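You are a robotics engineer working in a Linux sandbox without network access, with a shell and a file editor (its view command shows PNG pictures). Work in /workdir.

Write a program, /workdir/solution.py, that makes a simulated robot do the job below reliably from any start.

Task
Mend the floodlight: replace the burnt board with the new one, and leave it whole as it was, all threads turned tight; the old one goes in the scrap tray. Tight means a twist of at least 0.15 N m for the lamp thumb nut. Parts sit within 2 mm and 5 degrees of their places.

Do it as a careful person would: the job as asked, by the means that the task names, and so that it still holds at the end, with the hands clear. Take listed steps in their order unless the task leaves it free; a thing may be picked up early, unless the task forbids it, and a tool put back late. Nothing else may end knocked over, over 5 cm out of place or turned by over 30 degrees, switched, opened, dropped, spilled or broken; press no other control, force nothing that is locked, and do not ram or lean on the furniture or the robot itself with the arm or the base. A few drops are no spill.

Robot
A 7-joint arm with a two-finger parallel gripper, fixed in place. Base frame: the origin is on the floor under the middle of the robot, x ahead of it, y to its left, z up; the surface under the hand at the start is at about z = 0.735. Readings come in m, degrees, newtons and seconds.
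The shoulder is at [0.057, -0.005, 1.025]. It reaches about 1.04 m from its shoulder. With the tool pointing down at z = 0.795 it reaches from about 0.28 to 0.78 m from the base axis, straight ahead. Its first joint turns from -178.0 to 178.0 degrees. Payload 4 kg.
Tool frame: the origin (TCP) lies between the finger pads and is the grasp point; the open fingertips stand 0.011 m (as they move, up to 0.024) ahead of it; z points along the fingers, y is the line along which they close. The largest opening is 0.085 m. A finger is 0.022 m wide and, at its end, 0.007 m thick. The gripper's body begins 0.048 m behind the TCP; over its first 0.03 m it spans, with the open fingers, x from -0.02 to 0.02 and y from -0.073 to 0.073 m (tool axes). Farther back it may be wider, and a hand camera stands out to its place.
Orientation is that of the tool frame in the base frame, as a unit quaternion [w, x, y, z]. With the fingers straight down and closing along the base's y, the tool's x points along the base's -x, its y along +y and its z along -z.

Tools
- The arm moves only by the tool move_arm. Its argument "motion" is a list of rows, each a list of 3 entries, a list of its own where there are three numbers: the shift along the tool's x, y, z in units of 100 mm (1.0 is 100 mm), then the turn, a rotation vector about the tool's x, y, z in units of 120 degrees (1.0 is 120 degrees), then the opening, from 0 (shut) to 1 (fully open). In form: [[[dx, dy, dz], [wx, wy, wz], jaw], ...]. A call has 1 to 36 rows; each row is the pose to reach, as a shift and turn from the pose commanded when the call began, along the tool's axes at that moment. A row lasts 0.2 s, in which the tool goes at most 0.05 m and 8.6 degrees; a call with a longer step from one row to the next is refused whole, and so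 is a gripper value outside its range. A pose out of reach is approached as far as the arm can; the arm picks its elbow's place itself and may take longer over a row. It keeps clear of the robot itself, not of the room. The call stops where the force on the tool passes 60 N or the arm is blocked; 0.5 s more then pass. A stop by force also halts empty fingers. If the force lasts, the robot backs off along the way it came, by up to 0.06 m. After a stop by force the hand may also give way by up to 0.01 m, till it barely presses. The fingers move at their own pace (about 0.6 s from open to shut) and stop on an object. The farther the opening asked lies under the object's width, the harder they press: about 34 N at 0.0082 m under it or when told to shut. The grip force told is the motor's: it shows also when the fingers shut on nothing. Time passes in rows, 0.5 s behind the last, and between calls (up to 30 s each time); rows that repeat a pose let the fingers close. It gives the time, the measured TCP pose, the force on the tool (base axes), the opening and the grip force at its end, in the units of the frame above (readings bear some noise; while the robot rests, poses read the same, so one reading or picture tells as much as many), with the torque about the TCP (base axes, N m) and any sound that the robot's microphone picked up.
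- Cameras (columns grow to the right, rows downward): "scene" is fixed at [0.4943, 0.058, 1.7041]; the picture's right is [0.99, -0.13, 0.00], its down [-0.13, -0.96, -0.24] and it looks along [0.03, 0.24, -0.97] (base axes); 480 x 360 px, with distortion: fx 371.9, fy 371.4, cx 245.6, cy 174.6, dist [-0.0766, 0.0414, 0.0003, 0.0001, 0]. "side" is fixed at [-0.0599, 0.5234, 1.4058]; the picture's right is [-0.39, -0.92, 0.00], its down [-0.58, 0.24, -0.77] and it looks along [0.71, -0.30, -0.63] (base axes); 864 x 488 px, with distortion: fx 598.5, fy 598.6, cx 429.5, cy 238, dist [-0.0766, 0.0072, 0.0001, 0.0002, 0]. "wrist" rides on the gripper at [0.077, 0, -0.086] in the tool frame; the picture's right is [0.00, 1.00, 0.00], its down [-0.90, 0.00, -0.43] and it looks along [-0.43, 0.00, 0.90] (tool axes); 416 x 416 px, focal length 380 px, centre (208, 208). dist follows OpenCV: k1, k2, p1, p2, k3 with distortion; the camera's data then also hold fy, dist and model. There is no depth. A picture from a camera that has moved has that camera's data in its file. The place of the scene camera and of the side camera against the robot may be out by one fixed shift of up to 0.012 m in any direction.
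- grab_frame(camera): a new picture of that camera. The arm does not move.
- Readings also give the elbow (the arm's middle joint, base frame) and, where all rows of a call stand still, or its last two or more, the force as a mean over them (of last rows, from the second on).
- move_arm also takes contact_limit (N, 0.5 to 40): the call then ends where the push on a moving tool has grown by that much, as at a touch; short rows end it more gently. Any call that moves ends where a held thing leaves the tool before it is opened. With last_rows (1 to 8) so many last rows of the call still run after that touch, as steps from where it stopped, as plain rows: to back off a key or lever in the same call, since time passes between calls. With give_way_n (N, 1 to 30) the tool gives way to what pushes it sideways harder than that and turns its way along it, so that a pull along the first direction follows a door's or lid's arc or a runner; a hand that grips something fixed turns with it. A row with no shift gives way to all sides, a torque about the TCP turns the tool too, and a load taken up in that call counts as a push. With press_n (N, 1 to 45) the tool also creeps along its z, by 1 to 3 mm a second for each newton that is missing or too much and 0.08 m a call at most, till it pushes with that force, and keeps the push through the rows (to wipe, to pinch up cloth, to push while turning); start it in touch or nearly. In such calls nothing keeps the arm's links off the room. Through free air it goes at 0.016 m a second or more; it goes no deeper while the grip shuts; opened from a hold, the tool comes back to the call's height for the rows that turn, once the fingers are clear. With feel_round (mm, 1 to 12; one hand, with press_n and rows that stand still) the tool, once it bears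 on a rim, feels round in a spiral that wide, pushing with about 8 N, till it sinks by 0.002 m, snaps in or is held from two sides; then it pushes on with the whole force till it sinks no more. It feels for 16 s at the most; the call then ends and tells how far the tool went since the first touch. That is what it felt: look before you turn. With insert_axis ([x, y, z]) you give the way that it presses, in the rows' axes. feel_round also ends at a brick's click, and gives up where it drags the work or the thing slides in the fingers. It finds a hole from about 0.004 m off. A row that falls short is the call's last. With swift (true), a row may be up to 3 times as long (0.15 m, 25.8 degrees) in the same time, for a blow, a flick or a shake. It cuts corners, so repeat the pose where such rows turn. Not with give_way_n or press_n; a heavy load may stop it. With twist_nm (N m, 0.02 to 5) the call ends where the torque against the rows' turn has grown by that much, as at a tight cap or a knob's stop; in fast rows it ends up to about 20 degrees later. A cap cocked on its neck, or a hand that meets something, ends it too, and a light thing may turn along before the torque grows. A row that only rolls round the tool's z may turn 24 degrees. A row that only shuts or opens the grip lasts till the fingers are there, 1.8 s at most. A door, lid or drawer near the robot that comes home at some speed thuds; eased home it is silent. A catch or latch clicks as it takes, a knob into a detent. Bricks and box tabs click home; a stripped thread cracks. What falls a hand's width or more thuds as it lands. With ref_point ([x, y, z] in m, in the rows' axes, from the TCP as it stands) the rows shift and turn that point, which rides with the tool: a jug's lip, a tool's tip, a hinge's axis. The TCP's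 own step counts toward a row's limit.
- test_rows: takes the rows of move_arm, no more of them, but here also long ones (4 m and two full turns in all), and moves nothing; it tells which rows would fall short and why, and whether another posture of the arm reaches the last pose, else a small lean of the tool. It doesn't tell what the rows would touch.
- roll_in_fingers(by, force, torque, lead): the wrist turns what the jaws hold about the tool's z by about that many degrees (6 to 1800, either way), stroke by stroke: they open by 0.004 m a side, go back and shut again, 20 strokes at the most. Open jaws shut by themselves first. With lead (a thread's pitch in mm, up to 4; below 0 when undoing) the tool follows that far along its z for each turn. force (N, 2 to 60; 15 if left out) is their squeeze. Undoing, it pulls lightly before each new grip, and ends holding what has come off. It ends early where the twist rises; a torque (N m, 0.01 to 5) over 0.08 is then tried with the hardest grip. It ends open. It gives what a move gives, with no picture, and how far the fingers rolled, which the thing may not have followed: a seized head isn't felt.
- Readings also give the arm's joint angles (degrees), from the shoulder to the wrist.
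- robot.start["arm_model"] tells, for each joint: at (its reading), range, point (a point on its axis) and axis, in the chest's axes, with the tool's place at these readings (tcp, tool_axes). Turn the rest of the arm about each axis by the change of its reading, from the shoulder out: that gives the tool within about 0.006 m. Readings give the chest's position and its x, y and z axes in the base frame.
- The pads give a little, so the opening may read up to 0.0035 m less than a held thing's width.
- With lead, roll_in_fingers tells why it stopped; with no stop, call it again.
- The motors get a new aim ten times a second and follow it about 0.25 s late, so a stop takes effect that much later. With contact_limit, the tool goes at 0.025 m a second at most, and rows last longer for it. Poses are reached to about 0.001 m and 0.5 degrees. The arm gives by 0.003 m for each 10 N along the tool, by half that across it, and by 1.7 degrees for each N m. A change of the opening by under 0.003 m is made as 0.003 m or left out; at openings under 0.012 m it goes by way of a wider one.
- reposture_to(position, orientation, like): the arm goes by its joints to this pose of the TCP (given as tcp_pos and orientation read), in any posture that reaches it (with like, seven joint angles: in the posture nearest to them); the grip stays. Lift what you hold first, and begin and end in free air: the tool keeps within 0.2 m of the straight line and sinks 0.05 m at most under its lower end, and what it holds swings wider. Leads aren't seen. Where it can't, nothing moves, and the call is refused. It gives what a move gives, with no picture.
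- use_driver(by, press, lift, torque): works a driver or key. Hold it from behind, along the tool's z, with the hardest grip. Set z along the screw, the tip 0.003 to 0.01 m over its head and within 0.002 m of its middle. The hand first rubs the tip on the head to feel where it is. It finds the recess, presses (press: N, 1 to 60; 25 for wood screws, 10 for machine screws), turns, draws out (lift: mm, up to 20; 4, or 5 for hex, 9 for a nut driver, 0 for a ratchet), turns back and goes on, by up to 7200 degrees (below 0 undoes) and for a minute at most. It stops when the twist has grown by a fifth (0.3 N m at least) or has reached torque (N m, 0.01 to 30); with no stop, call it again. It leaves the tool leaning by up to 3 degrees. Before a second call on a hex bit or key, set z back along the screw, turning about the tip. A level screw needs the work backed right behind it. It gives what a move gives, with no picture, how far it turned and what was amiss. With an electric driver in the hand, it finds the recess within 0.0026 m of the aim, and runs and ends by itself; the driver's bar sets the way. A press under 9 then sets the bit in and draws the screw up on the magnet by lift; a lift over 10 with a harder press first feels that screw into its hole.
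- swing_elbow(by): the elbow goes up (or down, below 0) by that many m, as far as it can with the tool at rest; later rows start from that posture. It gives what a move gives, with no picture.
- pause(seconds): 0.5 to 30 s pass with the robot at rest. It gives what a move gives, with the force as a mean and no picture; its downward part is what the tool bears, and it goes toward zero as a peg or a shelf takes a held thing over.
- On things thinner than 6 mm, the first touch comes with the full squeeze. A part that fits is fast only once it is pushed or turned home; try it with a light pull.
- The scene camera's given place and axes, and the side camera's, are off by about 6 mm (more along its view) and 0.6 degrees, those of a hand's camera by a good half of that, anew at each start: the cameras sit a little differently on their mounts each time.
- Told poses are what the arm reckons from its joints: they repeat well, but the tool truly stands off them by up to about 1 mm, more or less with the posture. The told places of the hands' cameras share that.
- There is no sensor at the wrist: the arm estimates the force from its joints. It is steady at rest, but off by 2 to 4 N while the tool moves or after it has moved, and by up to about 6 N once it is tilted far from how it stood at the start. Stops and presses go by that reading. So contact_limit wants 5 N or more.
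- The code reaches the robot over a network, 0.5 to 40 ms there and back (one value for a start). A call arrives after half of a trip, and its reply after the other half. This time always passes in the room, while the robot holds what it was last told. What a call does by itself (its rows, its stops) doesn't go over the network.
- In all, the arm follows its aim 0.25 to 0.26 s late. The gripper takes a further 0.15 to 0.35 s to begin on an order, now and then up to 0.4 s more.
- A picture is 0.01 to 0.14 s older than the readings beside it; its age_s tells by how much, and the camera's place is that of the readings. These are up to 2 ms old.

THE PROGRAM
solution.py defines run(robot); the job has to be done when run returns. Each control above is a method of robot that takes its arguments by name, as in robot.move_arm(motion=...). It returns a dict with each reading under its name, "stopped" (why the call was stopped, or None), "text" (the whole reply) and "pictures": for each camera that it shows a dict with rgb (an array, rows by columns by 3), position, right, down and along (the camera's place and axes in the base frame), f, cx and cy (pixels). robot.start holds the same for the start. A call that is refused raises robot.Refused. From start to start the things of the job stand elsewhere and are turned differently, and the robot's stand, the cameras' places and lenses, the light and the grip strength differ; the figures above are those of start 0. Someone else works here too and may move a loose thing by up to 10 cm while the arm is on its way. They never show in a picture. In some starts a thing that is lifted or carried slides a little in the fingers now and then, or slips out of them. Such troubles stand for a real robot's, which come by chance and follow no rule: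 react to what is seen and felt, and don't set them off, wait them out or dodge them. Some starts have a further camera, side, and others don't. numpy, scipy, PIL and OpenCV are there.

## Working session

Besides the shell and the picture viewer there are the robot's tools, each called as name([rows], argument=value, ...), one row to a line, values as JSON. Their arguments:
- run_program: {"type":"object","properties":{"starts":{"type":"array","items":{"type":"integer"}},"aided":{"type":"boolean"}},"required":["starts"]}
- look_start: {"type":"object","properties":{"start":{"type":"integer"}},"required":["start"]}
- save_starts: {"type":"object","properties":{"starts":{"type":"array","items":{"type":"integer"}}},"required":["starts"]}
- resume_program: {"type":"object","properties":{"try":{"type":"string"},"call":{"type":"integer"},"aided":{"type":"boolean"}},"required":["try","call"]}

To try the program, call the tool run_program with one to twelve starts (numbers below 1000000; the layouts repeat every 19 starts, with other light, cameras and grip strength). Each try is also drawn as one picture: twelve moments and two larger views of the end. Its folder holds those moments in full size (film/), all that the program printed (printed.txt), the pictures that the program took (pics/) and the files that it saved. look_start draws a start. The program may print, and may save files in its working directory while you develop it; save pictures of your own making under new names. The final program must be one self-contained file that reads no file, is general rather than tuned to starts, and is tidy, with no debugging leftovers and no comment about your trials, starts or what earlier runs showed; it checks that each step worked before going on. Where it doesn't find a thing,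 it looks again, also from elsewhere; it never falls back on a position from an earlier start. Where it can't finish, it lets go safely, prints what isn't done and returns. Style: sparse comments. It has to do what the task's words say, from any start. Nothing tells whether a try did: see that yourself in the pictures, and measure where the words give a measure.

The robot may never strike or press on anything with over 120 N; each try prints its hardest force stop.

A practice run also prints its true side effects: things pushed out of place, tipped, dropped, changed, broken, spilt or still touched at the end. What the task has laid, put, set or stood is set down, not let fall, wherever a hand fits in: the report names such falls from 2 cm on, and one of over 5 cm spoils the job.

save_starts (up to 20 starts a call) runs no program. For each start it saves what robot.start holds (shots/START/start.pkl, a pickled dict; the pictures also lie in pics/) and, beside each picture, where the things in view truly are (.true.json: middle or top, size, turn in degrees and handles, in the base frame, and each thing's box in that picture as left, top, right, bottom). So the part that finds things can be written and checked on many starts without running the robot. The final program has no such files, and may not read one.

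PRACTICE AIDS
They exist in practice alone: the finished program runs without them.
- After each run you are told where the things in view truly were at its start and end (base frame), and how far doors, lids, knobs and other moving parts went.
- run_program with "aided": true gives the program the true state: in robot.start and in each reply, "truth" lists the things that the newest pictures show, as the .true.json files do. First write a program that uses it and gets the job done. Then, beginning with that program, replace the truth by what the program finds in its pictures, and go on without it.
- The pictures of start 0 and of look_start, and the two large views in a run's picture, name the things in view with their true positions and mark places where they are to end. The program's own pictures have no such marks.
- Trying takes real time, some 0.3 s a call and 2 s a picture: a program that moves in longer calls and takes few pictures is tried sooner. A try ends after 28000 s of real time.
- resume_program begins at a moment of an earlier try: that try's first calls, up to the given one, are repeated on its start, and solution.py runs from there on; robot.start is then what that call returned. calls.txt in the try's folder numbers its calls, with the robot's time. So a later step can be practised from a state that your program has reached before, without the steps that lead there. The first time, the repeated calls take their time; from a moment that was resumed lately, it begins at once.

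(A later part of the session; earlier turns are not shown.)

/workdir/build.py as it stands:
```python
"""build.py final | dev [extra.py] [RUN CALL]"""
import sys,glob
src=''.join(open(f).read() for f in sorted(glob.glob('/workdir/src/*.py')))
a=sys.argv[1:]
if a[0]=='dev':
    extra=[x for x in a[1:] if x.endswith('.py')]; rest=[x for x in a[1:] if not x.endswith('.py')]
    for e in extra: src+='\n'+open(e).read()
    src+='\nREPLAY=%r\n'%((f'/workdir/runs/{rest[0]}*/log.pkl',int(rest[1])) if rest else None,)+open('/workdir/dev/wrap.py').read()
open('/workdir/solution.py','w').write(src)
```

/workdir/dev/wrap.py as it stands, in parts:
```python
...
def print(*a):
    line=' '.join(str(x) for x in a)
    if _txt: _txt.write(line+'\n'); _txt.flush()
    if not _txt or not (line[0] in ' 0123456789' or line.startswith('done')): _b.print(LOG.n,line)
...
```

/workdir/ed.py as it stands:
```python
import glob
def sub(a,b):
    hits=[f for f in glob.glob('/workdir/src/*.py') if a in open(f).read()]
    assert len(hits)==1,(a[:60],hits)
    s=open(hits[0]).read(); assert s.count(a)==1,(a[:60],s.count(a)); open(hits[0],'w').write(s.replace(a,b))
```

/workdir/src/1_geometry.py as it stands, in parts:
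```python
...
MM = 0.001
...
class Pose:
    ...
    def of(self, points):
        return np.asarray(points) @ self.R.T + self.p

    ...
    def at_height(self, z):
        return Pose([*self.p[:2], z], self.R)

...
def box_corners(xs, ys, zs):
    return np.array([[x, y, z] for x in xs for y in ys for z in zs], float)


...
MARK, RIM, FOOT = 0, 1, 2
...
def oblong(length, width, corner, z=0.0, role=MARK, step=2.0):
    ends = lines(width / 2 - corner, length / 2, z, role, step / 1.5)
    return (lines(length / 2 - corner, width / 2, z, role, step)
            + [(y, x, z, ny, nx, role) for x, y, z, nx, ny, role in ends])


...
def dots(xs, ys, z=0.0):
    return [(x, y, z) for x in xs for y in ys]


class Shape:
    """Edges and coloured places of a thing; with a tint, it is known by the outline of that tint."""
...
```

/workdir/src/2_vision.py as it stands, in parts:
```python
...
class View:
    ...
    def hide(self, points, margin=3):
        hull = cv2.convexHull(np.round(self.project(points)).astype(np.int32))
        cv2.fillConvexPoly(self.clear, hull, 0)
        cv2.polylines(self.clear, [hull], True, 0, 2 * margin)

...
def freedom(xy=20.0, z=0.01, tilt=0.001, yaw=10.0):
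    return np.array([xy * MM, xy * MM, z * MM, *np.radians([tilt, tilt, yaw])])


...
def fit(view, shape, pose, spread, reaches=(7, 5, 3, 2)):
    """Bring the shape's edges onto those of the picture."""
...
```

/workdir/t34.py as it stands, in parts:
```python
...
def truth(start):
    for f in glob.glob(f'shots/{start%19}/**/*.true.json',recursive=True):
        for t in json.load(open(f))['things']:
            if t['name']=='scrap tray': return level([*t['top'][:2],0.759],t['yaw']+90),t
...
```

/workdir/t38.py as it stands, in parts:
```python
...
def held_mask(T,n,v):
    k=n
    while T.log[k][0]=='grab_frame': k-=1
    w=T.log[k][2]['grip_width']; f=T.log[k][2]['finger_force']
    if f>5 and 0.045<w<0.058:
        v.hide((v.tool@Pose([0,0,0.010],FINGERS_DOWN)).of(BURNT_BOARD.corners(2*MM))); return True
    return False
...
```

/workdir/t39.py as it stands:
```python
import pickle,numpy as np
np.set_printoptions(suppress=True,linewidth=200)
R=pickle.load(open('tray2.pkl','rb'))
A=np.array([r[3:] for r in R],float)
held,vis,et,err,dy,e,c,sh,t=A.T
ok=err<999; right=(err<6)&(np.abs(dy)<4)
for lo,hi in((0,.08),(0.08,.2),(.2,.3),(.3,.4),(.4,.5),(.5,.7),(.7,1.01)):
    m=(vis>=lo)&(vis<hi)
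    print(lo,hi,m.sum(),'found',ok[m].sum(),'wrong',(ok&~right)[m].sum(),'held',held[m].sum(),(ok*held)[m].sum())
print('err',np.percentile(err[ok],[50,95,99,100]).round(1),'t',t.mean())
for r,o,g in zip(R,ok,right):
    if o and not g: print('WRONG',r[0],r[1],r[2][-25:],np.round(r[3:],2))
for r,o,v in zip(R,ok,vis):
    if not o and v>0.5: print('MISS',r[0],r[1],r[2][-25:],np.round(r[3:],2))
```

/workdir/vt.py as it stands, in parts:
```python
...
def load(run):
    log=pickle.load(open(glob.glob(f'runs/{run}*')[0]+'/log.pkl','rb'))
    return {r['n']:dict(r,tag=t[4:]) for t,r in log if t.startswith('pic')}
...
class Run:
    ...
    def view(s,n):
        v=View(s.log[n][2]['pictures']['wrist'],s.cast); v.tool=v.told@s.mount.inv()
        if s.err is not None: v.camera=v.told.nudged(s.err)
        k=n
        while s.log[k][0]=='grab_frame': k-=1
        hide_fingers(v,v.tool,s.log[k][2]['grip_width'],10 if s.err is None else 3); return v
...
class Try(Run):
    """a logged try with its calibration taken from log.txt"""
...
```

View /workdir/v/m.png

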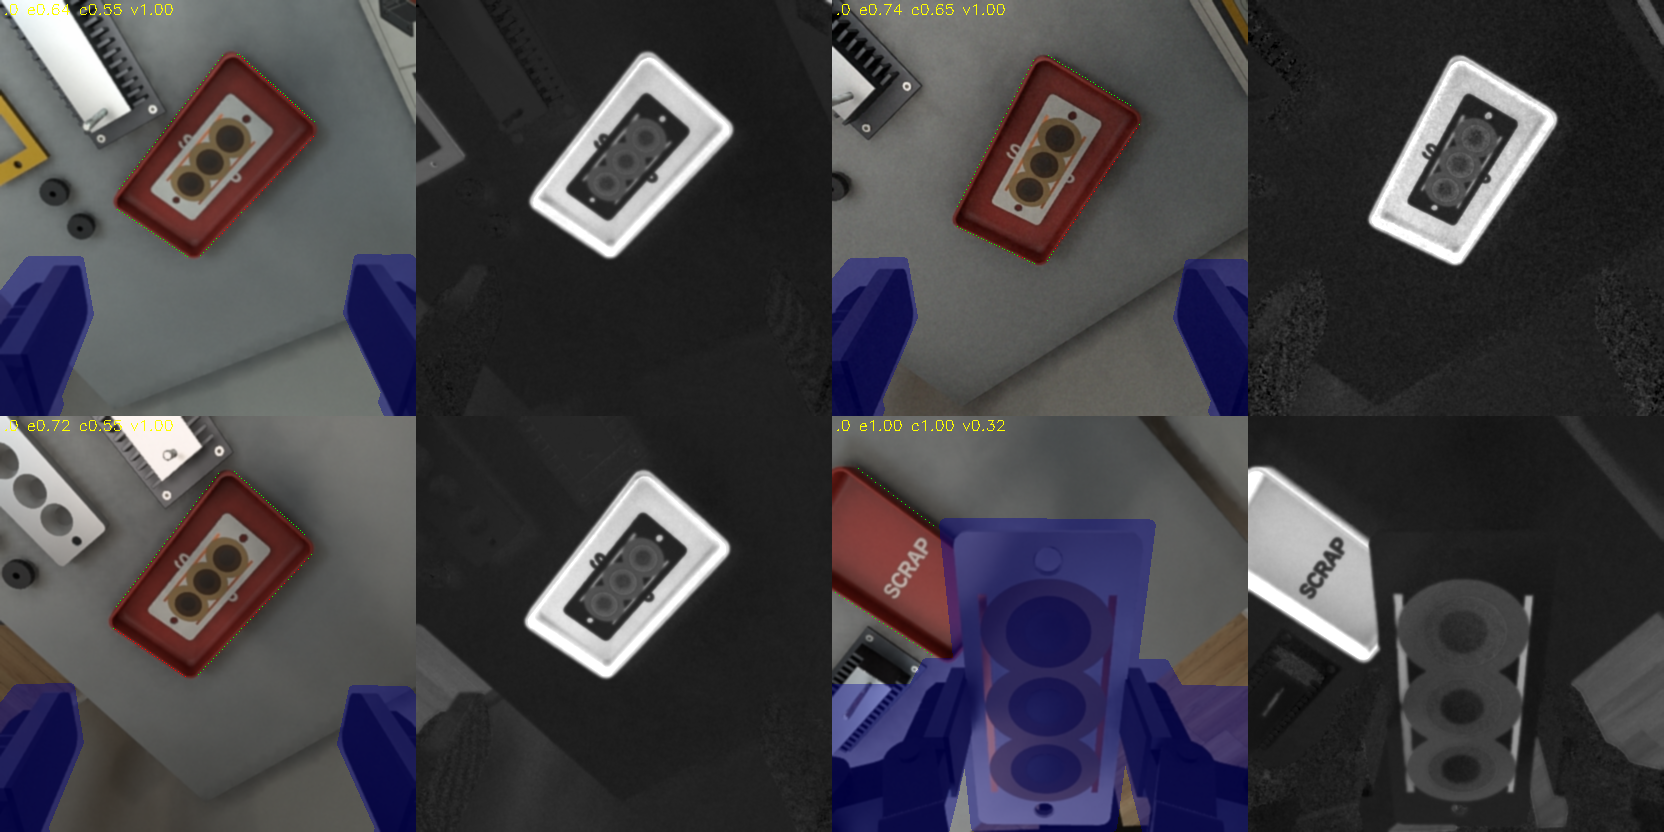

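```bash
cd /workdir && cat > t40.py <<'E'
from t38 import *
R=[r for r in pickle.load(open('tray2.pkl','rb')) if r[4]>0.3]
VAR=list(product((0.3,0.38,0.6),(12,25),(0,-0.8,-1.6)))
SHP={d:Shape("scrap tray",(170,100,24),oblong(170.4+d,100.4+d,9,0,RIM,4)+oblong(168.4+d,98.4+d,9,-19,FOOT,4),{"red":dots((-70,70),(-36,36),-10)},tint="red") for d in (0,-0.8,-1.6)}
def job2(name):
    T=Try(name); tr,_=truth(int(name.split('start')[1])); z=T.lamp.p[2]-0.056; tr=tr.at_height(z); out=[]
    for r0 in R:
        if r0[0]!=name: continue
        n=r0[1]; v=T.view(n); held_mask(T,n,v); v.hide(T.lamp.of(box_corners((-62, 62), (-28, 28), (-76, 8)) * MM))
        r,g,b=np.moveaxis(np.float32(v.image/v.cast),-1,0); red=(r-g)/(r+g+20); row=[]
        for c,k,d in VAR:
            v.tints['red']=np.dstack([k*np.clip(red,0,c)]*3); v.noise['red']=0.32
            row.append(fit(v,SHP[d],tr,freedom(),(5,3,2)).edges)
        out.append(row)
    return out
if __name__=='__main__':
    with Pool(2) as p: A=np.array([r for o in p.map(job2,sorted({r[0] for r in R}),1) for r in o])
    for v,a in zip(VAR,A.T): print(v,np.percentile(a,[1,3,10,25]).round(2),(a<0.85).sum(),a.mean().round(3))
E
time python3 t40.py
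```

```text
(0.3, 12, 0) [0.91 0.95 0.98 1.  ] 1 0.995
(0.3, 12, -0.8) [0.57 0.71 0.87 0.99] 35 0.965
(0.3, 12, -1.6) [0.5  0.5  0.55 0.75] 187 0.84
(0.3, 25, 0) [0.91 0.95 0.98 1.  ] 1 0.995
(0.3, 25, -0.8) [0.56 0.71 0.87 0.99] 34 0.965
(0.3, 25, -1.6) [0.49 0.5  0.54 0.75] 193 0.839
(0.38, 12, 0) [0.81 0.87 0.93 0.98] 11 0.982
(0.38, 12, -0.8) [0.7  0.77 0.94 1.  ] 20 0.979
(0.38, 12, -1.6) [0.51 0.55 0.68 0.84] 115 0.911
(0.38, 25, 0) [0.8  0.87 0.94 0.98] 10 0.982
(0.38, 25, -0.8) [0.7  0.77 0.93 1.  ] 20 0.979
(0.38, 25, -1.6) [0.51 0.59 0.69 0.84] 112 0.913
(0.6, 12, 0) [0.78 0.83 0.89 0.97] 25 0.969
(0.6, 12, -0.8) [0.7  0.77 0.92 0.99] 26 0.973
(0.6, 12, -1.6) [0.53 0.61 0.74 0.85] 109 0.921
(0.6, 25, 0) [0.71 0.82 0.89 0.96] 25 0.967
(0.6, 25, -0.8) [0.7  0.75 0.91 0.98] 24 0.973
(0.6, 25, -1.6) [0.52 0.61 0.75 0.86] 105 0.923
real	0m31.016s
user	0m54.472s
sys	0m6.010s
```

```bash
cd /workdir && python3 - <<'E'
from ed import sub
sub("20 * np.clip((r - g) / (r + g + 20), 0, 0.25)","16 * np.clip((r - g) / (r + g + 20), 0, 0.3)")
sub('''        # What lies under the pane shows through it, but hardly changes its greenness.
        r, g, b = np.moveaxis(np.float32(self.image / self.cast), -1, 0)
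''','''        r, g, b = np.moveaxis(np.float32(self.image / self.cast), -1, 0)
        # What lies under the pane shows through it, but hardly changes its greenness.
''')
E
python3 t38.py && python3 t39.py | head -16; cat odd.py; python3 build.py dev
```

```text
70 801
0 0.08 159 found 0 wrong 0 held 9.0 0.0
0.08 0.2 107 found 0 wrong 0 held 17.0 0.0
0.2 0.3 104 found 1 wrong 0 held 12.0 0.0
0.3 0.4 86 found 42 wrong 0 held 31.0 25.0
0.4 0.5 50 found 30 wrong 0 held 5.0 5.0
0.5 0.7 94 found 74 wrong 0 held 4.0 4.0
0.7 1.01 201 found 201 wrong 0 held 0.0 0.0
err [1.2 2.8 3.7 4.9] t 0.2531275740062422
MISS 010_start16 6 survey>measure_lamp [  0.     0.55   1.   999.     0.     0.     0.     0.     0.27]
MISS 011_start33 15 survey>measure_lamp [  0.     0.55   0.87 999.     0.     0.     0.     0.     0.28]
MISS 012_start33 15 survey>measure_lamp [  0.     0.55   0.87 999.     0.     0.     0.     0.     0.26]
MISS 013_start54 7 survey>measure_lamp [  0.     0.51   1.   999.     0.     0.     0.     0.     0.28]
MISS 016_start59 156 cate>looks_around>look_at [  0.     0.59   0.7  999.     0.     0.     0.     0.     0.26]
MISS 021_start59 379 cate>looks_around>look_at [  0.     0.55   1.   999.     0.     0.     0.     0.     0.22]
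MISS 022_start59 299 cate>looks_around>look_at [  0.     0.5    1.   999.     0.     0.     0.     0.     0.32]
MISS 022_start59 309 cate>looks_around>look_at [  0.     0.5    1.   999.     0.     0.     0.     0.     0.22]
"""odd.py RUNGLOB : unusual events in the logs"""
import sys,glob,re,numpy as np
for d in sorted(glob.glob(f'runs/{sys.argv[1]}*')):
    try: L=open(d+'/log.txt').read().split('\n')
    except OSError: continue
    print('==',d.split('/')[1]); n=0; step=0; lasth=None; where=''; seen=set()
    for l in L:
        m=re.match(r'(\d+) (PIC )?(\S*)',l)
        if m: n=int(m[1]); where=m[3]
        if l.startswith('done'): step+=1; lasth=None; continue
        out=None
        if l and l[0] not in ' 0123456789': out=l
        elif 'REFUSED' in l or 'sound' in l or 'heard' in l: out=l[:230]
        elif step and 'detect' in l and 'tray' not in l and (n,'d') not in seen: out=l.strip().split('|')[0]; seen.add((n,'d'))
        elif 'HOLD' in l:
            h=np.array([float(x) for x in re.findall(r'-?\d+\.?\d*',l)])
            d_=h[:6]-h[6:12]
            if abs(d_[:3]).max()>1.2 or abs(d_[3:5]).max()>1.5: out=l.strip()
            lasth=h
        elif ' fit ' in l and step and (n,'f') not in seen:
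            seen.add((n,'f')); e=float(re.search(r' e(\d\.\d+)',l)[1])
            if e<0.62: out=l.strip()
        elif '|' in l and m and 'CONTACT' not in l and 'torque asked' not in l: out=l[:260]
        elif 'CONTACT' in l and re.search('pick_up|unscrew|lift|travel|drag',where): out=l[:120]
        if m and re.search('(stack|start_thread)>go',where):
            if (step,'g') in seen: out='RETRY '+l[:100]
            seen.add((step,'g'))
        if out: print(f'  s{step} {n} {where.split(">")[-1]}:',out)
```

run_program(starts=[118,124,125,126,127,128])

```text
start 118: the program ran to its end; ended at 839 s after 366 calls; force stops 0; side effects: none; picture: runs/027_start118/film.png
truly, at the start (base frame, m): new board middle [0.47, 0.595, 0.749], turned -55.0 degrees; spacer plate middle [0.47, 0.4, 0.78], turned -45.0 degrees; reflector block middle [0.47, 0.4, 0.792], turned -45.0 degrees; cover pane middle [0.47, 0.4, 0.804], turned -45.0 degrees; front frame middle [0.47, 0.4, 0.811], turned -45.0 degrees; lamp thumb nut middle [0.435, 0.435, 0.822], turned -45.0 degrees; lamp thumb nut middle [0.506, 0.364, 0.822], turned -45.0 degrees; burnt board middle [0.47, 0.4, 0.775], turned -45.0 degrees; scrap tray top [0.667, 0.364, 0.739], turned -61.0 degrees
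truly, at the end (base frame, m): new board middle [0.47, 0.4, 0.775], turned -45.0 degrees; spacer plate middle [0.47, 0.4, 0.78], turned -45.0 degrees; reflector block middle [0.47, 0.4, 0.792], turned -45.0 degrees; cover pane middle [0.47, 0.4, 0.804], turned -45.0 degrees; front frame middle [0.471, 0.4, 0.811], turned -45.0 degrees; lamp thumb nut middle [0.435, 0.435, 0.822], turned 44.0 degrees; lamp thumb nut middle [0.506, 0.364, 0.822], turned 49.0 degrees; burnt board middle [0.666, 0.364, 0.741], turned -151.0 degrees; scrap tray top [0.667, 0.364, 0.739], turned -61.0 degrees; scrap tray middle [0.667, 0.364, 0.747], turned -61.0 degrees; ribbed parts rest middle [0.385, 0.534, 0.741], turned -55.0 degrees; leaflet middle [0.746, 0.605, 0.868], turned -44.0 degrees
truly, parts that move: blue shipping box right side turns from 90 (shut) to 0 (open) degrees: 0 at the start, 0 to 0 on the way, 0 at the end; blue shipping box right back ear turns from 90 (shut) to 0 (open) degrees: 0 at the start, 0 to 0 on the way, 0 at the end; blue shipping box right front ear turns from 90 (shut) to 0 (open) degrees: -0 at the start, -0 to -0 on the way, -0 at the end; blue shipping box right lid wing turns from 90 (shut) to 0 (open) degrees: 0 at the start, 0 to 0 on the way, 0 at the end
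364 The floodlight is mended.

start 124: the program ran to its end; ended at 902 s after 391 calls; force stops 0; side effects: none; picture: runs/027_start124/film.png
truly, at the start (base frame, m): new board middle [0.378, 0.568, 0.749], turned -42.0 degrees; spacer plate middle [0.435, 0.364, 0.78], turned -45.0 degrees; reflector block middle [0.435, 0.364, 0.792], turned -45.0 degrees; cover pane middle [0.435, 0.364, 0.804], turned -45.0 degrees; front frame middle [0.435, 0.364, 0.811], turned -45.0 degrees; lamp thumb nut middle [0.4, 0.4, 0.822], turned -45.0 degrees; lamp thumb nut middle [0.47, 0.329, 0.822], turned -45.0 degrees; burnt board middle [0.435, 0.364, 0.775], turned -45.0 degrees; scrap tray top [0.507, 0.226, 0.739], turned -32.0 degrees; ribbed parts rest middle [0.308, 0.489, 0.741], turned -42.0 degrees; o-ring tin middle [0.166, 0.576, 0.744], turned -37.0 degrees
truly, at the end (base frame, m): new board middle [0.435, 0.364, 0.775], turned -45.0 degrees; spacer plate middle [0.435, 0.364, 0.78], turned -45.0 degrees; reflector block middle [0.435, 0.365, 0.792], turned -45.0 degrees; cover pane middle [0.435, 0.364, 0.804], turned -45.0 degrees; front frame middle [0.435, 0.365, 0.811], turned -45.0 degrees; lamp thumb nut middle [0.4, 0.4, 0.822], turned 40.0 degrees; lamp thumb nut middle [0.47, 0.329, 0.822], turned 52.0 degrees; burnt board middle [0.507, 0.224, 0.741], turned -122.0 degrees; scrap tray top [0.507, 0.227, 0.739], turned -32.0 degrees; scrap tray middle [0.507, 0.227, 0.747], turned -32.0 degrees; ribbed parts rest middle [0.308, 0.49, 0.741], turned -42.0 degrees; leaflet middle [0.72, 0.497, 0.868], turned -52.0 degrees
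truly, parts that move: blue shipping box right side turns from 90 (shut) to 0 (open) degrees: 0 at the start, 0 to 0 on the way, 0 at the end; blue shipping box right back ear turns from 90 (shut) to 0 (open) degrees: 0 at the start, 0 to 0 on the way, 0 at the end; blue shipping box right front ear turns from 90 (shut) to 0 (open) degrees: -0 at the start, -0 to -0 on the way, -0 at the end; blue shipping box right lid wing turns from 90 (shut) to 0 (open) degrees: 0 at the start, 0 to 0 on the way, 0 at the end
389 The floodlight is mended.

start 125: the program ran to its end; ended at 877 s after 371 calls; force stops 0; side effects: none; picture: runs/027_start125/film.png
truly, at the start (base frame, m): new board middle [0.389, 0.547, 0.749], turned -53.0 degrees; spacer plate middle [0.506, 0.364, 0.78], turned -45.0 degrees; reflector block middle [0.506, 0.364, 0.792], turned -45.0 degrees; cover pane middle [0.506, 0.364, 0.804], turned -45.0 degrees; front frame middle [0.506, 0.364, 0.811], turned -45.0 degrees; lamp thumb nut middle [0.47, 0.4, 0.822], turned -45.0 degrees; lamp thumb nut middle [0.541, 0.329, 0.822], turned -45.0 degrees; burnt board middle [0.506, 0.364, 0.775], turned -45.0 degrees; scrap tray top [0.709, 0.261, 0.739], turned -24.0 degrees; ribbed parts rest middle [0.306, 0.483, 0.741], turned -53.0 degrees; o-ring tin middle [0.237, 0.576, 0.744], turned -37.0 degrees
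truly, at the end (base frame, m): new board middle [0.507, 0.364, 0.775], turned -45.0 degrees; spacer plate middle [0.506, 0.364, 0.78], turned -45.0 degrees; reflector block middle [0.506, 0.364, 0.792], turned -45.0 degrees; cover pane middle [0.506, 0.364, 0.804], turned -45.0 degrees; front frame middle [0.506, 0.363, 0.811], turned -45.0 degrees; lamp thumb nut middle [0.47, 0.4, 0.822], turned 33.0 degrees; lamp thumb nut middle [0.541, 0.329, 0.822], turned 50.0 degrees; burnt board middle [0.709, 0.262, 0.741], turned -114.0 degrees; scrap tray top [0.709, 0.261, 0.739], turned -24.0 degrees; scrap tray middle [0.709, 0.261, 0.747], turned -24.0 degrees; leaflet middle [0.671, 0.633, 0.868], turned -52.0 degrees; ribbed parts rest middle [0.306, 0.483, 0.741], turned -53.0 degrees
truly, parts that move: blue shipping box right side turns from 90 (shut) to 0 (open) degrees: 0 at the start, 0 to 0 on the way, 0 at the end; blue shipping box right back ear turns from 90 (shut) to 0 (open) degrees: 0 at the start, 0 to 0 on the way, 0 at the end; blue shipping box right lid wing turns from 90 (shut) to 0 (open) degrees: 0 at the start, 0 to 0 on the way, 0 at the end; blue shipping box right front ear turns from 90 (shut) to 0 (open) degrees: -0 at the start, -0 to -0 on the way, -0 at the end; blue shipping box inner wall turns from 90 (shut) to 0 (open) degrees: -0 at the start, -0 to -0 on the way, -0 at the end; blue shipping box front wall turns from 90 (shut) to 0 (open) degrees: -0 at the start, -0 to -0 on the way, -0 at the end
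369 The floodlight is mended.

start 126: the program ran to its end; ended at 880 s after 375 calls; force stops 0; side effects: none; picture: runs/027_start126/film.png
truly, at the start (base frame, m): new board middle [0.395, 0.629, 0.749], turned -26.0 degrees; spacer plate middle [0.47, 0.4, 0.78], turned -45.0 degrees; reflector block middle [0.47, 0.4, 0.792], turned -45.0 degrees; cover pane middle [0.47, 0.4, 0.804], turned -45.0 degrees; front frame middle [0.47, 0.4, 0.811], turned -45.0 degrees; lamp thumb nut middle [0.435, 0.435, 0.822], turned -45.0 degrees; lamp thumb nut middle [0.506, 0.364, 0.822], turned -45.0 degrees; burnt board middle [0.47, 0.4, 0.775], turned -45.0 degrees; scrap tray top [0.573, 0.301, 0.739], turned -52.0 degrees; blue shipping box right front ear middle [0.088, 0.625, 0.736], turned to -0.0 degrees (shut 90.0, open 0.0); blue shipping box inner wall middle [-0.031, 0.669, 0.736], turned to -0.0 degrees (shut 90.0, open 0.0); o-ring tin middle [0.202, 0.612, 0.744], turned -37.0 degrees; blue shipping box wall top middle [-0.012, 0.688, 0.736], turned to -0.0 degrees (shut 90.0, open 0.0); blue shipping box front wall middle [0.007, 0.707, 0.736], turned to -0.0 degrees (shut 90.0, open 0.0); blue shipping box right side middle [0.15, 0.686, 0.736], turned to 0.0 degrees (shut 90.0, open 0.0); blue shipping box middle [0.068, 0.768, 0.736], turned -45.0 degrees
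truly, at the end (base frame, m): new board middle [0.471, 0.4, 0.775], turned -45.0 degrees; spacer plate middle [0.471, 0.399, 0.78], turned -45.0 degrees; reflector block middle [0.471, 0.4, 0.792], turned -45.0 degrees; cover pane middle [0.471, 0.399, 0.804], turned -45.0 degrees; front frame middle [0.471, 0.4, 0.811], turned -45.0 degrees; lamp thumb nut middle [0.435, 0.435, 0.822], turned 38.0 degrees; lamp thumb nut middle [0.506, 0.364, 0.822], turned 53.0 degrees; burnt board middle [0.573, 0.301, 0.741], turned -141.0 degrees; scrap tray top [0.574, 0.301, 0.739], turned -52.0 degrees; scrap tray middle [0.574, 0.301, 0.747], turned -52.0 degrees; ribbed parts rest middle [0.35, 0.535, 0.741], turned -26.0 degrees; leaflet middle [0.615, 0.673, 0.868], turned -40.0 degrees
truly, parts that move: blue shipping box right front ear turns from 90 (shut) to 0 (open) degrees: -0 at the start, -0 to -0 on the way, -0 at the end; blue shipping box inner wall turns from 90 (shut) to 0 (open) degrees: -0 at the start, -0 to -0 on the way, -0 at the end; blue shipping box wall top turns from 90 (shut) to 0 (open) degrees: -0 at the start, -0 to -0 on the way, -0 at the end; blue shipping box front wall turns from 90 (shut) to 0 (open) degrees: -0 at the start, -0 to -0 on the way, -0 at the end; blue shipping box right side turns from 90 (shut) to 0 (open) degrees: 0 at the start, 0 to 0 on the way, 0 at the end; blue shipping box right back ear turns from 90 (shut) to 0 (open) degrees: 0 at the start, 0 to 0 on the way, 0 at the end; blue shipping box right lid wing turns from 90 (shut) to 0 (open) degrees: 0 at the start, 0 to 0 on the way, 0 at the end
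228 Looking again: the reflector block slipped out of the fingers.
373 The floodlight is mended.

start 127: the program ran to its end; ended at 829 s after 363 calls; force stops 0; side effects: none; picture: runs/027_start127/film.png
truly, at the start (base frame, m): new board middle [0.502, 0.453, 0.749], turned -58.0 degrees; spacer plate middle [0.506, 0.293, 0.78], turned -45.0 degrees; reflector block middle [0.506, 0.293, 0.792], turned -45.0 degrees; cover pane middle [0.506, 0.293, 0.804], turned -45.0 degrees; front frame middle [0.506, 0.293, 0.811], turned -45.0 degrees; lamp thumb nut middle [0.47, 0.329, 0.822], turned -45.0 degrees; lamp thumb nut middle [0.541, 0.258, 0.822], turned -45.0 degrees; burnt board middle [0.506, 0.293, 0.775], turned -45.0 degrees; scrap tray top [0.539, 0.144, 0.739], turned 89.0 degrees; blue shipping box right front ear middle [0.123, 0.519, 0.736], turned to -0.0 degrees (shut 90.0, open 0.0); o-ring tin middle [0.237, 0.506, 0.744], turned -37.0 degrees; blue shipping box right side middle [0.185, 0.58, 0.736], turned to 0.0 degrees (shut 90.0, open 0.0); blue shipping box inner wall middle [0.004, 0.563, 0.736], turned to -0.0 degrees (shut 90.0, open 0.0); blue shipping box wall top middle [0.023, 0.582, 0.736], turned to -0.0 degrees (shut 90.0, open 0.0)
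truly, at the end (base frame, m): new board middle [0.505, 0.294, 0.775], turned -45.0 degrees; spacer plate middle [0.506, 0.294, 0.78], turned -45.0 degrees; reflector block middle [0.506, 0.294, 0.792], turned -45.0 degrees; cover pane middle [0.506, 0.294, 0.804], turned -45.0 degrees; front frame middle [0.506, 0.294, 0.811], turned -45.0 degrees; lamp thumb nut middle [0.47, 0.329, 0.822], turned 57.0 degrees; lamp thumb nut middle [0.541, 0.258, 0.822], turned 41.0 degrees; burnt board middle [0.538, 0.146, 0.741], turned 179.0 degrees; scrap tray top [0.538, 0.144, 0.739], turned 89.0 degrees; scrap tray middle [0.538, 0.144, 0.747], turned 89.0 degrees; ribbed parts rest middle [0.413, 0.398, 0.741], turned -58.0 degrees; leaflet middle [0.773, 0.461, 0.868], turned -40.0 degrees
truly, parts that move: blue shipping box right front ear turns from 90 (shut) to 0 (open) degrees: -0 at the start, -0 to -0 on the way, -0 at the end; blue shipping box right side turns from 90 (shut) to 0 (open) degrees: 0 at the start, 0 to 0 on the way, 0 at the end; blue shipping box inner wall turns from 90 (shut) to 0 (open) degrees: -0 at the start, -0 to -0 on the way, -0 at the end; blue shipping box wall top turns from 90 (shut) to 0 (open) degrees: -0 at the start, -0 to -0 on the way, -0 at the end; blue shipping box right back ear turns from 90 (shut) to 0 (open) degrees: 0 at the start, 0 to 0 on the way, 0 at the end; blue shipping box right lid wing turns from 90 (shut) to 0 (open) degrees: 0 at the start, 0 to 0 on the way, 0 at the end
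361 The floodlight is mended.

start 128: the program ran to its end; ended at 827 s after 364 calls; force stops 0; side effects: none; picture: runs/027_start128/film.png
truly, at the start (base frame, m): new board middle [0.429, 0.593, 0.749], turned -40.0 degrees; spacer plate middle [0.506, 0.435, 0.78], turned -45.0 degrees; reflector block middle [0.506, 0.435, 0.792], turned -45.0 degrees; cover pane middle [0.506, 0.435, 0.804], turned -45.0 degrees; front frame middle [0.506, 0.435, 0.811], turned -45.0 degrees; lamp thumb nut middle [0.47, 0.47, 0.822], turned -45.0 degrees; lamp thumb nut middle [0.541, 0.4, 0.822], turned -45.0 degrees; burnt board middle [0.506, 0.435, 0.775], turned -45.0 degrees; scrap tray top [0.587, 0.314, 0.739], turned -42.0 degrees; scrap tray middle [0.587, 0.314, 0.747], turned -42.0 degrees; ribbed parts rest middle [0.361, 0.513, 0.741], turned -40.0 degrees
truly, at the end (base frame, m): new board middle [0.506, 0.436, 0.775], turned -45.0 degrees; spacer plate middle [0.506, 0.435, 0.78], turned -45.0 degrees; reflector block middle [0.506, 0.435, 0.792], turned -45.0 degrees; cover pane middle [0.506, 0.435, 0.804], turned -45.0 degrees; front frame middle [0.506, 0.435, 0.811], turned -45.0 degrees; lamp thumb nut middle [0.47, 0.47, 0.822], turned 47.0 degrees; lamp thumb nut middle [0.541, 0.4, 0.822], turned 45.0 degrees; burnt board middle [0.588, 0.315, 0.741], turned -132.0 degrees; scrap tray top [0.588, 0.315, 0.739], turned -42.0 degrees; scrap tray middle [0.588, 0.315, 0.747], turned -42.0 degrees; leaflet middle [0.655, 0.653, 0.868], turned -49.0 degrees; ribbed parts rest middle [0.361, 0.514, 0.741], turned -40.0 degrees
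truly, parts that move: blue shipping box right side turns from 90 (shut) to 0 (open) degrees: 0 at the start, 0 to 0 on the way, 0 at the end; blue shipping box right back ear turns from 90 (shut) to 0 (open) degrees: 0 at the start, 0 to 0 on the way, 0 at the end; blue shipping box right front ear turns from 90 (shut) to 0 (open) degrees: -0 at the start, -0 to -0 on the way, -0 at the end; blue shipping box right lid wing turns from 90 (shut) to 0 (open) degrees: 0 at the start, 0 to 0 on the way, 0 at the end
362 The floodlight is mended.
```

```bash
cd /workdir && python3 odd.py 027 | cut -c1-200; cat > marg.py <<'E'
"""lowest first-fit scores by context"""
import sys,glob,re,collections,numpy as np
D=collections.defaultdict(list)
for pre in sys.argv[1:]:
  for f in sorted(glob.glob(f'runs/{pre}*/log.txt')):
    t=open(f).read()
    if 'INJECT' in t: continue
    name=f.split('/')[1]; n=0; where=''; first=False
    for l in t.split('\n'):
        m=re.match(r'(\d+) (PIC )?(\S*)',l)
        if m: n=int(m[1]); where=m[3]; first=set()
        m=re.match(r' +(fit|detect) (\D+?) (?:[\d.]+s )?\[.*? e(\S+) c(\S+) v(\S+)',l)
        if m and m[2] not in first:
            first.add(m[2]); D[(where,m[2])].append((float(m[3]),float(m[4]),float(m[5]),name[:3]+name[9:],n))
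for k,v in sorted(D.items()):
    a=np.array([x[:3] for x in v]); lo=sorted(v)[:2]; c=min(v,key=lambda x:x[1])
    print(f'{k[0][-30:]:30} {k[1]:18} n{len(v):3} e med {np.median(a[:,0]):.2f} lo',*[f'{x[0]:.2f}@{x[3]}:{x[4]}' for x in lo],f'| c lo {c[1]:.2f}@{c[3]}:{c[4]} med {np.median(a[:,1]):.2f} | v lo {a[:,2].min():.2f}')
E
python3 marg.py 017 022 023 027
```

```text
== 027_start118
  s1 53 check_hold: HOLD [-2.32  0.04 12.39] [ 0. -0.  0.] was [ 0.    0.   12.49] [0. 0. 0.]
  s15 364 : The floodlight is mended.
== 027_start124
  s8 197 check_hold: HOLD [ 0.27 -0.77 13.95] [-0.1 -0.1 -0.1] was [-0.01  0.    9.6 ] [-0.3  0.1  0.1]
  s11 256 check_hold: HOLD [ 0.87 -0.7   7.53] [ 0.3  0.4 -0. ] was [-0.46  0.    7.58] [0.  0.1 0.2]
  s12 275 check_hold: HOLD [ 0.38 -0.77  9.81] [ 0.1 -0.1 -0.1] was [0.37 0.   5.6 ] [ 0.2  0.2 -0.1]
  s15 389 : The floodlight is mended.
== 027_start125
  s5 138 check_hold: HOLD [-0.02 -0.23  8.25] [-0.3  0.1 -0.2] was [-0.5  0.   5. ] [-0.  -0.2 -0.1]
  s8 195 check_hold: HOLD [ 0.76 -0.2  13.94] [-0.  -0.1 -0.1] was [-0.01  0.   10.37] [0.1 0.  0. ]
  s12 272 check_hold: HOLD [ 1.05 -0.2   9.91] [-0.2  0.  -0.1] was [0.68 0.   6.32] [ 0.   0.1 -0.2]
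  s15 369 : The floodlight is mended.
== 027_start126
  s10 228 go: 228 lift>rise>go t519.5 [299.  429.6 869.4] F [0.3, -0.2, -0.6] w0.0/13 j 50 36 -16 91 11 53 84 | stopped in row 4: the held thing left the tool; the commanded pose is now the measured o
  s10 228 go: Looking again: the reflector block slipped out of the fingers.
  s14 353 nut_rise: fit thumb nut [504.6 365.  833.4] y138.7 t0.0 e0.50 c1.00 v1.00
  s15 373 : The floodlight is mended.
== 027_start127
  s15 361 : The floodlight is mended.
== 027_start128
  s1 52 check_hold: HOLD [-1.27 -0.27 11.72] [-0.  0. -0.] was [ 0.    0.   11.69] [0. 0. 0.]
  s2 84 check_hold: HOLD [-2.76 -0.23 11.94] [-0. -0. -0.] was [ 0.    0.   11.99] [0. 0. 0.]
  s15 362 : The floodlight is mended.Traceback (most recent call last):
  File "/workdir/marg.py", line 13, in <module>
    if m and m[2] not in first:
             ^^^^^^^^^^^^^^^^^
TypeError: argument of type 'bool' is not iterable
```

save_starts(starts=[200,201,202,203,204,205,206,207,208,209,210,211,212,213,214,215,216,217,218,219])

```text
shots/200: start.pkl, pics/000_scene.true.json, pics/000_wrist.true.json, pics/000_side.true.json
shots/201: start.pkl, pics/000_scene.true.json, pics/000_wrist.true.json, pics/000_side.true.json
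shots/202: start.pkl, pics/000_scene.true.json, pics/000_wrist.true.json, pics/000_side.true.json
shots/203: start.pkl, pics/000_scene.true.json, pics/000_wrist.true.json, pics/000_side.true.json
shots/204: start.pkl, pics/000_scene.true.json, pics/000_wrist.true.json, pics/000_side.true.json
shots/205: start.pkl, pics/000_scene.true.json, pics/000_wrist.true.json, pics/000_side.true.json
shots/206: start.pkl, pics/000_scene.true.json, pics/000_wrist.true.json, pics/000_side.true.json
shots/207: start.pkl, pics/000_scene.true.json, pics/000_wrist.true.json, pics/000_side.true.json
shots/208: start.pkl, pics/000_scene.true.json, pics/000_wrist.true.json, pics/000_side.true.json
shots/209: start.pkl, pics/000_scene.true.json, pics/000_wrist.true.json, pics/000_side.true.json
shots/210: start.pkl, pics/000_scene.true.json, pics/000_wrist.true.json, pics/000_side.true.json
shots/211: start.pkl, pics/000_scene.true.json, pics/000_wrist.true.json, pics/000_side.true.json
shots/212: start.pkl, pics/000_scene.true.json, pics/000_wrist.true.json, pics/000_side.true.json
shots/213: start.pkl, pics/000_scene.true.json, pics/000_wrist.true.json, pics/000_side.true.json
shots/214: start.pkl, pics/000_scene.true.json, pics/000_wrist.true.json, pics/000_side.true.json
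shots/215: start.pkl, pics/000_scene.true.json, pics/000_wrist.true.json, pics/000_side.true.json
shots/216: start.pkl, pics/000_scene.true.json, pics/000_wrist.true.json, pics/000_side.true.json
shots/217: start.pkl, pics/000_scene.true.json, pics/000_wrist.true.json, pics/000_side.true.json
shots/218: start.pkl, pics/000_scene.true.json, pics/000_wrist.true.json, pics/000_side.true.json
shots/219: start.pkl, pics/000_scene.true.json, pics/000_wrist.true.json, pics/000_side.true.json
```

```bash
cd /workdir && sed -i "s/first=False/first=set()/" marg.py && python3 marg.py 017 022 023 027
```

```text
                               burnt board        n 20 e med 0.96 lo 0.95@017101:167 0.95@022101:180 | c lo 1.00@017100:179 med 1.00 | v lo 1.00
                               cover pane         n 41 e med 0.98 lo 0.00@017102:113 0.80@017102:133 | c lo 0.00@017102:113 med 1.00 | v lo 0.00
                               floodlight         n 20 e med 0.93 lo 0.87@017101:0 0.87@022101:0 | c lo 0.00@022106:0 med 0.58 | v lo 1.00
                               front frame        n 40 e med 0.95 lo 0.88@027125:279 0.91@027128:272 | c lo 1.00@017100:98 med 1.00 | v lo 1.00
                               new board          n 20 e med 0.96 lo 0.88@017103:186 0.88@022106:203 | c lo 1.00@017100:202 med 1.00 | v lo 1.00
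                               reflector block    n 42 e med 0.94 lo 0.81@027125:241 0.82@027128:235 | c lo 1.00@017100:132 med 1.00 | v lo 1.00
                               spacer plate       n 42 e med 0.96 lo 0.56@017100:142 0.68@023111:219 | c lo 0.00@017100:142 med 1.00 | v lo 1.00
                               thumb nut          n 81 e med 1.00 lo 0.94@022105:337 0.94@023111:322 | c lo 1.00@017100:51 med 1.00 | v lo 1.00
find_tray>looks_around>look_at new board          n  3 e med 0.50 lo 0.50@017101:21 0.50@022101:26 | c lo 0.00@017101:21 med 0.00 | v lo 1.00
find_tray>looks_around>look_at scrap tray         n 30 e med 0.84 lo 0.49@023110:176 0.64@017100:181 | c lo 0.63@017101:21 med 1.00 | v lo 0.47
locate>look_at                 cover pane         n  1 e med 1.00 lo 1.00@017102:115 | c lo 0.84@017102:115 med 0.84 | v lo 1.00
locate>look_at                 reflector block    n  2 e med 0.92 lo 0.87@023109:232 0.97@027126:232 | c lo 1.00@023109:232 med 1.00 | v lo 1.00
locate>look_at                 spacer plate       n  2 e med 0.97 lo 0.94@022105:158 1.00@017100:144 | c lo 1.00@017100:144 med 1.00 | v lo 1.00
locate>look_at                 thumb nut          n  1 e med 1.00 lo 1.00@017100:299 | c lo 1.00@017100:299 med 1.00 | v lo 1.00
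measure_lamp>rise>go           new board          n 17 e med 0.46 lo 0.44@022105:24 0.44@023110:24 | c lo 0.00@017100:19 med 0.00 | v lo 1.00
measure_lamp>rise>go           scrap tray         n 20 e med 0.93 lo 0.52@01761:19 0.71@017101:19 | c lo 0.97@022105:24 med 1.00 | v lo 0.51
park>over>check_hold           cover pane         n 21 e med 0.99 lo 0.93@023111:118 0.96@027126:120 | c lo 0.95@027126:120 med 1.00 | v lo 0.47
park>over>check_hold           front frame        n 20 e med 0.95 lo 0.86@022106:100 0.88@017104:91 | c lo 1.00@017100:91 med 1.00 | v lo 0.62
park>over>check_hold           reflector block    n 20 e med 0.89 lo 0.83@023111:136 0.83@01761:133 | c lo 0.90@023107:135 med 1.00 | v lo 0.68
park>over>check_hold           spacer plate       n 20 e med 0.88 lo 0.78@027128:154 0.80@017100:155 | c lo 1.00@017100:155 med 1.00 | v lo 0.73
park>over>check_hold           thumb nut          n 41 e med 1.00 lo 1.00@023108:84 1.00@017100:44 | c lo 1.00@017100:44 med 1.00 | v lo 0.65
pick_up                        burnt board        n 40 e med 0.78 lo 0.70@022106:167 0.71@017100:168 | c lo 1.00@017100:165 med 1.00 | v lo 0.81
pick_up                        cover pane         n 82 e med 0.97 lo 0.86@022105:116 0.88@017104:104 | c lo 0.84@017102:245 med 1.00 | v lo 0.51
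pick_up                        front frame        n 80 e med 0.95 lo 0.92@022105:98 0.92@017104:87 | c lo 1.00@017100:84 med 1.00 | v lo 0.65
pick_up                        new board          n 40 e med 0.95 lo 0.88@027118:187 0.88@023111:187 | c lo 1.00@017100:186 med 1.00 | v lo 0.80
pick_up                        reflector block    n 84 e med 0.88 lo 0.78@022105:236 0.81@023110:127 | c lo 1.00@017100:118 med 1.00 | v lo 0.72
pick_up                        spacer plate       n 84 e med 0.89 lo 0.75@023107:148 0.76@017100:138 | c lo 1.00@017100:135 med 1.00 | v lo 0.73
pick_up                        thumb nut          n 83 e med 0.96 lo 0.01@017103:305 0.83@01761:277 | c lo 0.00@017103:305 med 1.00 | v lo 0.95
scrap>over>check_hold          burnt board        n 21 e med 0.75 lo 0.71@022105:186 0.71@023111:172 | c lo 1.00@017100:172 med 1.00 | v lo 0.70
scrap>over>check_hold          scrap tray         n 21 e med 0.98 lo 0.17@01761:166 0.66@022106:172 | c lo 1.00@017100:172 med 1.00 | v lo 0.11
screw_on>nut_rise              thumb nut          n312 e med 0.91 lo 0.36@023108:294 0.50@01761:331 | c lo 1.00@017100:318 med 1.00 | v lo 0.95
rew_on>start_thread>check_hold floodlight's foot  n 40 e med 0.94 lo 0.75@023111:339 0.77@023108:328 | c lo 0.00@017101:272 med 0.09 | v lo 0.38
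rew_on>start_thread>check_hold thumb nut          n 41 e med 1.00 lo 0.96@017104:317 0.96@017101:314 | c lo 1.00@017100:287 med 1.00 | v lo 0.67
stack>check_hold               cover pane         n 20 e med 0.99 lo 0.94@022105:267 0.96@01761:249 | c lo 0.91@017102:256 med 0.98 | v lo 0.53
stack>check_hold               front frame        n 20 e med 0.94 lo 0.91@017104:256 0.92@017100:270 | c lo 1.00@017100:270 med 1.00 | v lo 0.62
stack>check_hold               new board          n 20 e med 0.91 lo 0.88@027118:195 0.88@027125:198 | c lo 1.00@017100:197 med 1.00 | v lo 0.74
stack>check_hold               reflector block    n 20 e med 0.89 lo 0.82@017100:234 0.85@022106:237 | c lo 1.00@017100:234 med 1.00 | v lo 0.68
stack>check_hold               spacer plate       n 20 e med 0.89 lo 0.83@017100:216 0.83@027128:212 | c lo 1.00@017100:216 med 1.00 | v lo 0.66
stack>over>check_hold          cover pane         n 20 e med 0.97 lo 0.89@023109:262 0.93@01761:246 | c lo 0.75@027128:246 med 0.83 | v lo 0.55
stack>over>check_hold          floodlight's foot  n100 e med 1.00 lo 0.58@017101:180 0.64@022101:194 | c lo 0.00@017100:194 med 0.00 | v lo 1.00
stack>over>check_hold          front frame        n 20 e med 0.94 lo 0.87@027127:265 0.90@027128:265 | c lo 1.00@017100:267 med 1.00 | v lo 0.62
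stack>over>check_hold          new board          n 20 e med 0.90 lo 0.84@017100:194 0.85@027118:192 | c lo 1.00@017100:194 med 1.00 | v lo 0.74
stack>over>check_hold          reflector block    n 20 e med 0.89 lo 0.82@017100:231 0.84@023111:231 | c lo 1.00@017100:231 med 1.00 | v lo 0.68
stack>over>check_hold          spacer plate       n 20 e med 0.88 lo 0.58@01761:209 0.84@017100:213 | c lo 1.00@017100:213 med 1.00 | v lo 0.66
survey>find_lamp               floodlight         n 20 e med 0.96 lo 0.93@017100:3 0.95@023110:4 | c lo 1.00@017100:3 med 1.00 | v lo 1.00
survey>look_at                 new board          n 20 e med 0.99 lo 0.98@017100:21 0.98@022106:26 | c lo 1.00@017100:21 med 1.00 | v lo 0.90
survey>look_at                 parts rest         n 20 e med 0.12 lo 0.08@022105:28 0.08@017100:21 | c lo 0.00@017100:21 med 0.00 | v lo 0.24
survey>looks_around>look_at    new board          n  6 e med 0.62 lo 0.58@022105:26 0.60@027126:27 | c lo 0.00@01761:27 med 0.00 | v lo 0.90
unscrew>nut_rise               thumb nut          n 40 e med 0.91 lo 0.54@022106:31 0.59@023109:31 | c lo 1.00@017100:25 med 1.00 | v lo 1.00
```

save_starts(starts=[220,221,222,223,224,225,226,227,228,229,230,231,232,233,234,235,236,237,238,239])

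```text
shots/220: start.pkl, pics/000_scene.true.json, pics/000_wrist.true.json, pics/000_side.true.json
shots/221: start.pkl, pics/000_scene.true.json, pics/000_wrist.true.json, pics/000_side.true.json
shots/222: start.pkl, pics/000_scene.true.json, pics/000_wrist.true.json, pics/000_side.true.json
shots/223: start.pkl, pics/000_scene.true.json, pics/000_wrist.true.json, pics/000_side.true.json
shots/224: start.pkl, pics/000_scene.true.json, pics/000_wrist.true.json, pics/000_side.true.json
shots/225: start.pkl, pics/000_scene.true.json, pics/000_wrist.true.json, pics/000_side.true.json
shots/226: start.pkl, pics/000_scene.true.json, pics/000_wrist.true.json, pics/000_side.true.json
shots/227: start.pkl, pics/000_scene.true.json, pics/000_wrist.true.json, pics/000_side.true.json
shots/228: start.pkl, pics/000_scene.true.json, pics/000_wrist.true.json, pics/000_side.true.json
shots/229: start.pkl, pics/000_scene.true.json, pics/000_wrist.true.json, pics/000_side.true.json
shots/230: start.pkl, pics/000_scene.true.json, pics/000_wrist.true.json, pics/000_side.true.json
shots/231: start.pkl, pics/000_scene.true.json, pics/000_wrist.true.json, pics/000_side.true.json
shots/232: start.pkl, pics/000_scene.true.json, pics/000_wrist.true.json, pics/000_side.true.json
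shots/233: start.pkl, pics/000_scene.true.json, pics/000_wrist.true.json, pics/000_side.true.json
shots/234: start.pkl, pics/000_scene.true.json, pics/000_wrist.true.json, pics/000_side.true.json
shots/235: start.pkl, pics/000_scene.true.json, pics/000_wrist.true.json, pics/000_side.true.json
shots/236: start.pkl, pics/000_scene.true.json, pics/000_wrist.true.json, pics/000_side.true.json
shots/237: start.pkl, pics/000_scene.true.json, pics/000_wrist.true.json, pics/000_side.true.json
shots/238: start.pkl, pics/000_scene.true.json, pics/000_wrist.true.json, pics/000_side.true.json
shots/239: start.pkl, pics/000_scene.true.json, pics/000_wrist.true.json, pics/000_side.true.json
```

save_starts(starts=[240,241,242,243,244,245,246,247,248,249,250,251,252,253,254,255,256,257,258,259])

```text
shots/240: start.pkl, pics/000_scene.true.json, pics/000_wrist.true.json, pics/000_side.true.json
shots/241: start.pkl, pics/000_scene.true.json, pics/000_wrist.true.json, pics/000_side.true.json
shots/242: start.pkl, pics/000_scene.true.json, pics/000_wrist.true.json, pics/000_side.true.json
shots/243: start.pkl, pics/000_scene.true.json, pics/000_wrist.true.json, pics/000_side.true.json
shots/244: start.pkl, pics/000_scene.true.json, pics/000_wrist.true.json, pics/000_side.true.json
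shots/245: start.pkl, pics/000_scene.true.json, pics/000_wrist.true.json, pics/000_side.true.json
shots/246: start.pkl, pics/000_scene.true.json, pics/000_wrist.true.json, pics/000_side.true.json
shots/247: start.pkl, pics/000_scene.true.json, pics/000_wrist.true.json, pics/000_side.true.json
shots/248: start.pkl, pics/000_scene.true.json, pics/000_wrist.true.json, pics/000_side.true.json
shots/249: start.pkl, pics/000_scene.true.json, pics/000_wrist.true.json, pics/000_side.true.json
shots/250: start.pkl, pics/000_scene.true.json, pics/000_wrist.true.json, pics/000_side.true.json
shots/251: start.pkl, pics/000_scene.true.json, pics/000_wrist.true.json, pics/000_side.true.json
shots/252: start.pkl, pics/000_scene.true.json, pics/000_wrist.true.json, pics/000_side.true.json
shots/253: start.pkl, pics/000_scene.true.json, pics/000_wrist.true.json, pics/000_side.true.json
shots/254: start.pkl, pics/000_scene.true.json, pics/000_wrist.true.json, pics/000_side.true.json
shots/255: start.pkl, pics/000_scene.true.json, pics/000_wrist.true.json, pics/000_side.true.json
shots/256: start.pkl, pics/000_scene.true.json, pics/000_wrist.true.json, pics/000_side.true.json
shots/257: start.pkl, pics/000_scene.true.json, pics/000_wrist.true.json, pics/000_side.true.json
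shots/258: start.pkl, pics/000_scene.true.json, pics/000_wrist.true.json, pics/000_side.true.json
shots/259: start.pkl, pics/000_scene.true.json, pics/000_wrist.true.json, pics/000_side.true.json
```

save_starts(starts=[260,261,262,263,264,265,266,267,268,269,270,271,272,273,274,275,276,277,278,279])

```text
shots/260: start.pkl, pics/000_scene.true.json, pics/000_wrist.true.json, pics/000_side.true.json
shots/261: start.pkl, pics/000_scene.true.json, pics/000_wrist.true.json, pics/000_side.true.json
shots/262: start.pkl, pics/000_scene.true.json, pics/000_wrist.true.json, pics/000_side.true.json
shots/263: start.pkl, pics/000_scene.true.json, pics/000_wrist.true.json, pics/000_side.true.json
shots/264: start.pkl, pics/000_scene.true.json, pics/000_wrist.true.json, pics/000_side.true.json
shots/265: start.pkl, pics/000_scene.true.json, pics/000_wrist.true.json, pics/000_side.true.json
shots/266: start.pkl, pics/000_scene.true.json, pics/000_wrist.true.json, pics/000_side.true.json
shots/267: start.pkl, pics/000_scene.true.json, pics/000_wrist.true.json, pics/000_side.true.json
shots/268: start.pkl, pics/000_scene.true.json, pics/000_wrist.true.json, pics/000_side.true.json
shots/269: start.pkl, pics/000_scene.true.json, pics/000_wrist.true.json, pics/000_side.true.json
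shots/270: start.pkl, pics/000_scene.true.json, pics/000_wrist.true.json, pics/000_side.true.json
shots/271: start.pkl, pics/000_scene.true.json, pics/000_wrist.true.json, pics/000_side.true.json
shots/272: start.pkl, pics/000_scene.true.json, pics/000_wrist.true.json, pics/000_side.true.json
shots/273: start.pkl, pics/000_scene.true.json, pics/000_wrist.true.json, pics/000_side.true.json
shots/274: start.pkl, pics/000_scene.true.json, pics/000_wrist.true.json, pics/000_side.true.json
shots/275: start.pkl, pics/000_scene.true.json, pics/000_wrist.true.json, pics/000_side.true.json
shots/276: start.pkl, pics/000_scene.true.json, pics/000_wrist.true.json, pics/000_side.true.json
shots/277: start.pkl, pics/000_scene.true.json, pics/000_wrist.true.json, pics/000_side.true.json
shots/278: start.pkl, pics/000_scene.true.json, pics/000_wrist.true.json, pics/000_side.true.json
shots/279: start.pkl, pics/000_scene.true.json, pics/000_wrist.true.json, pics/000_side.true.json
```

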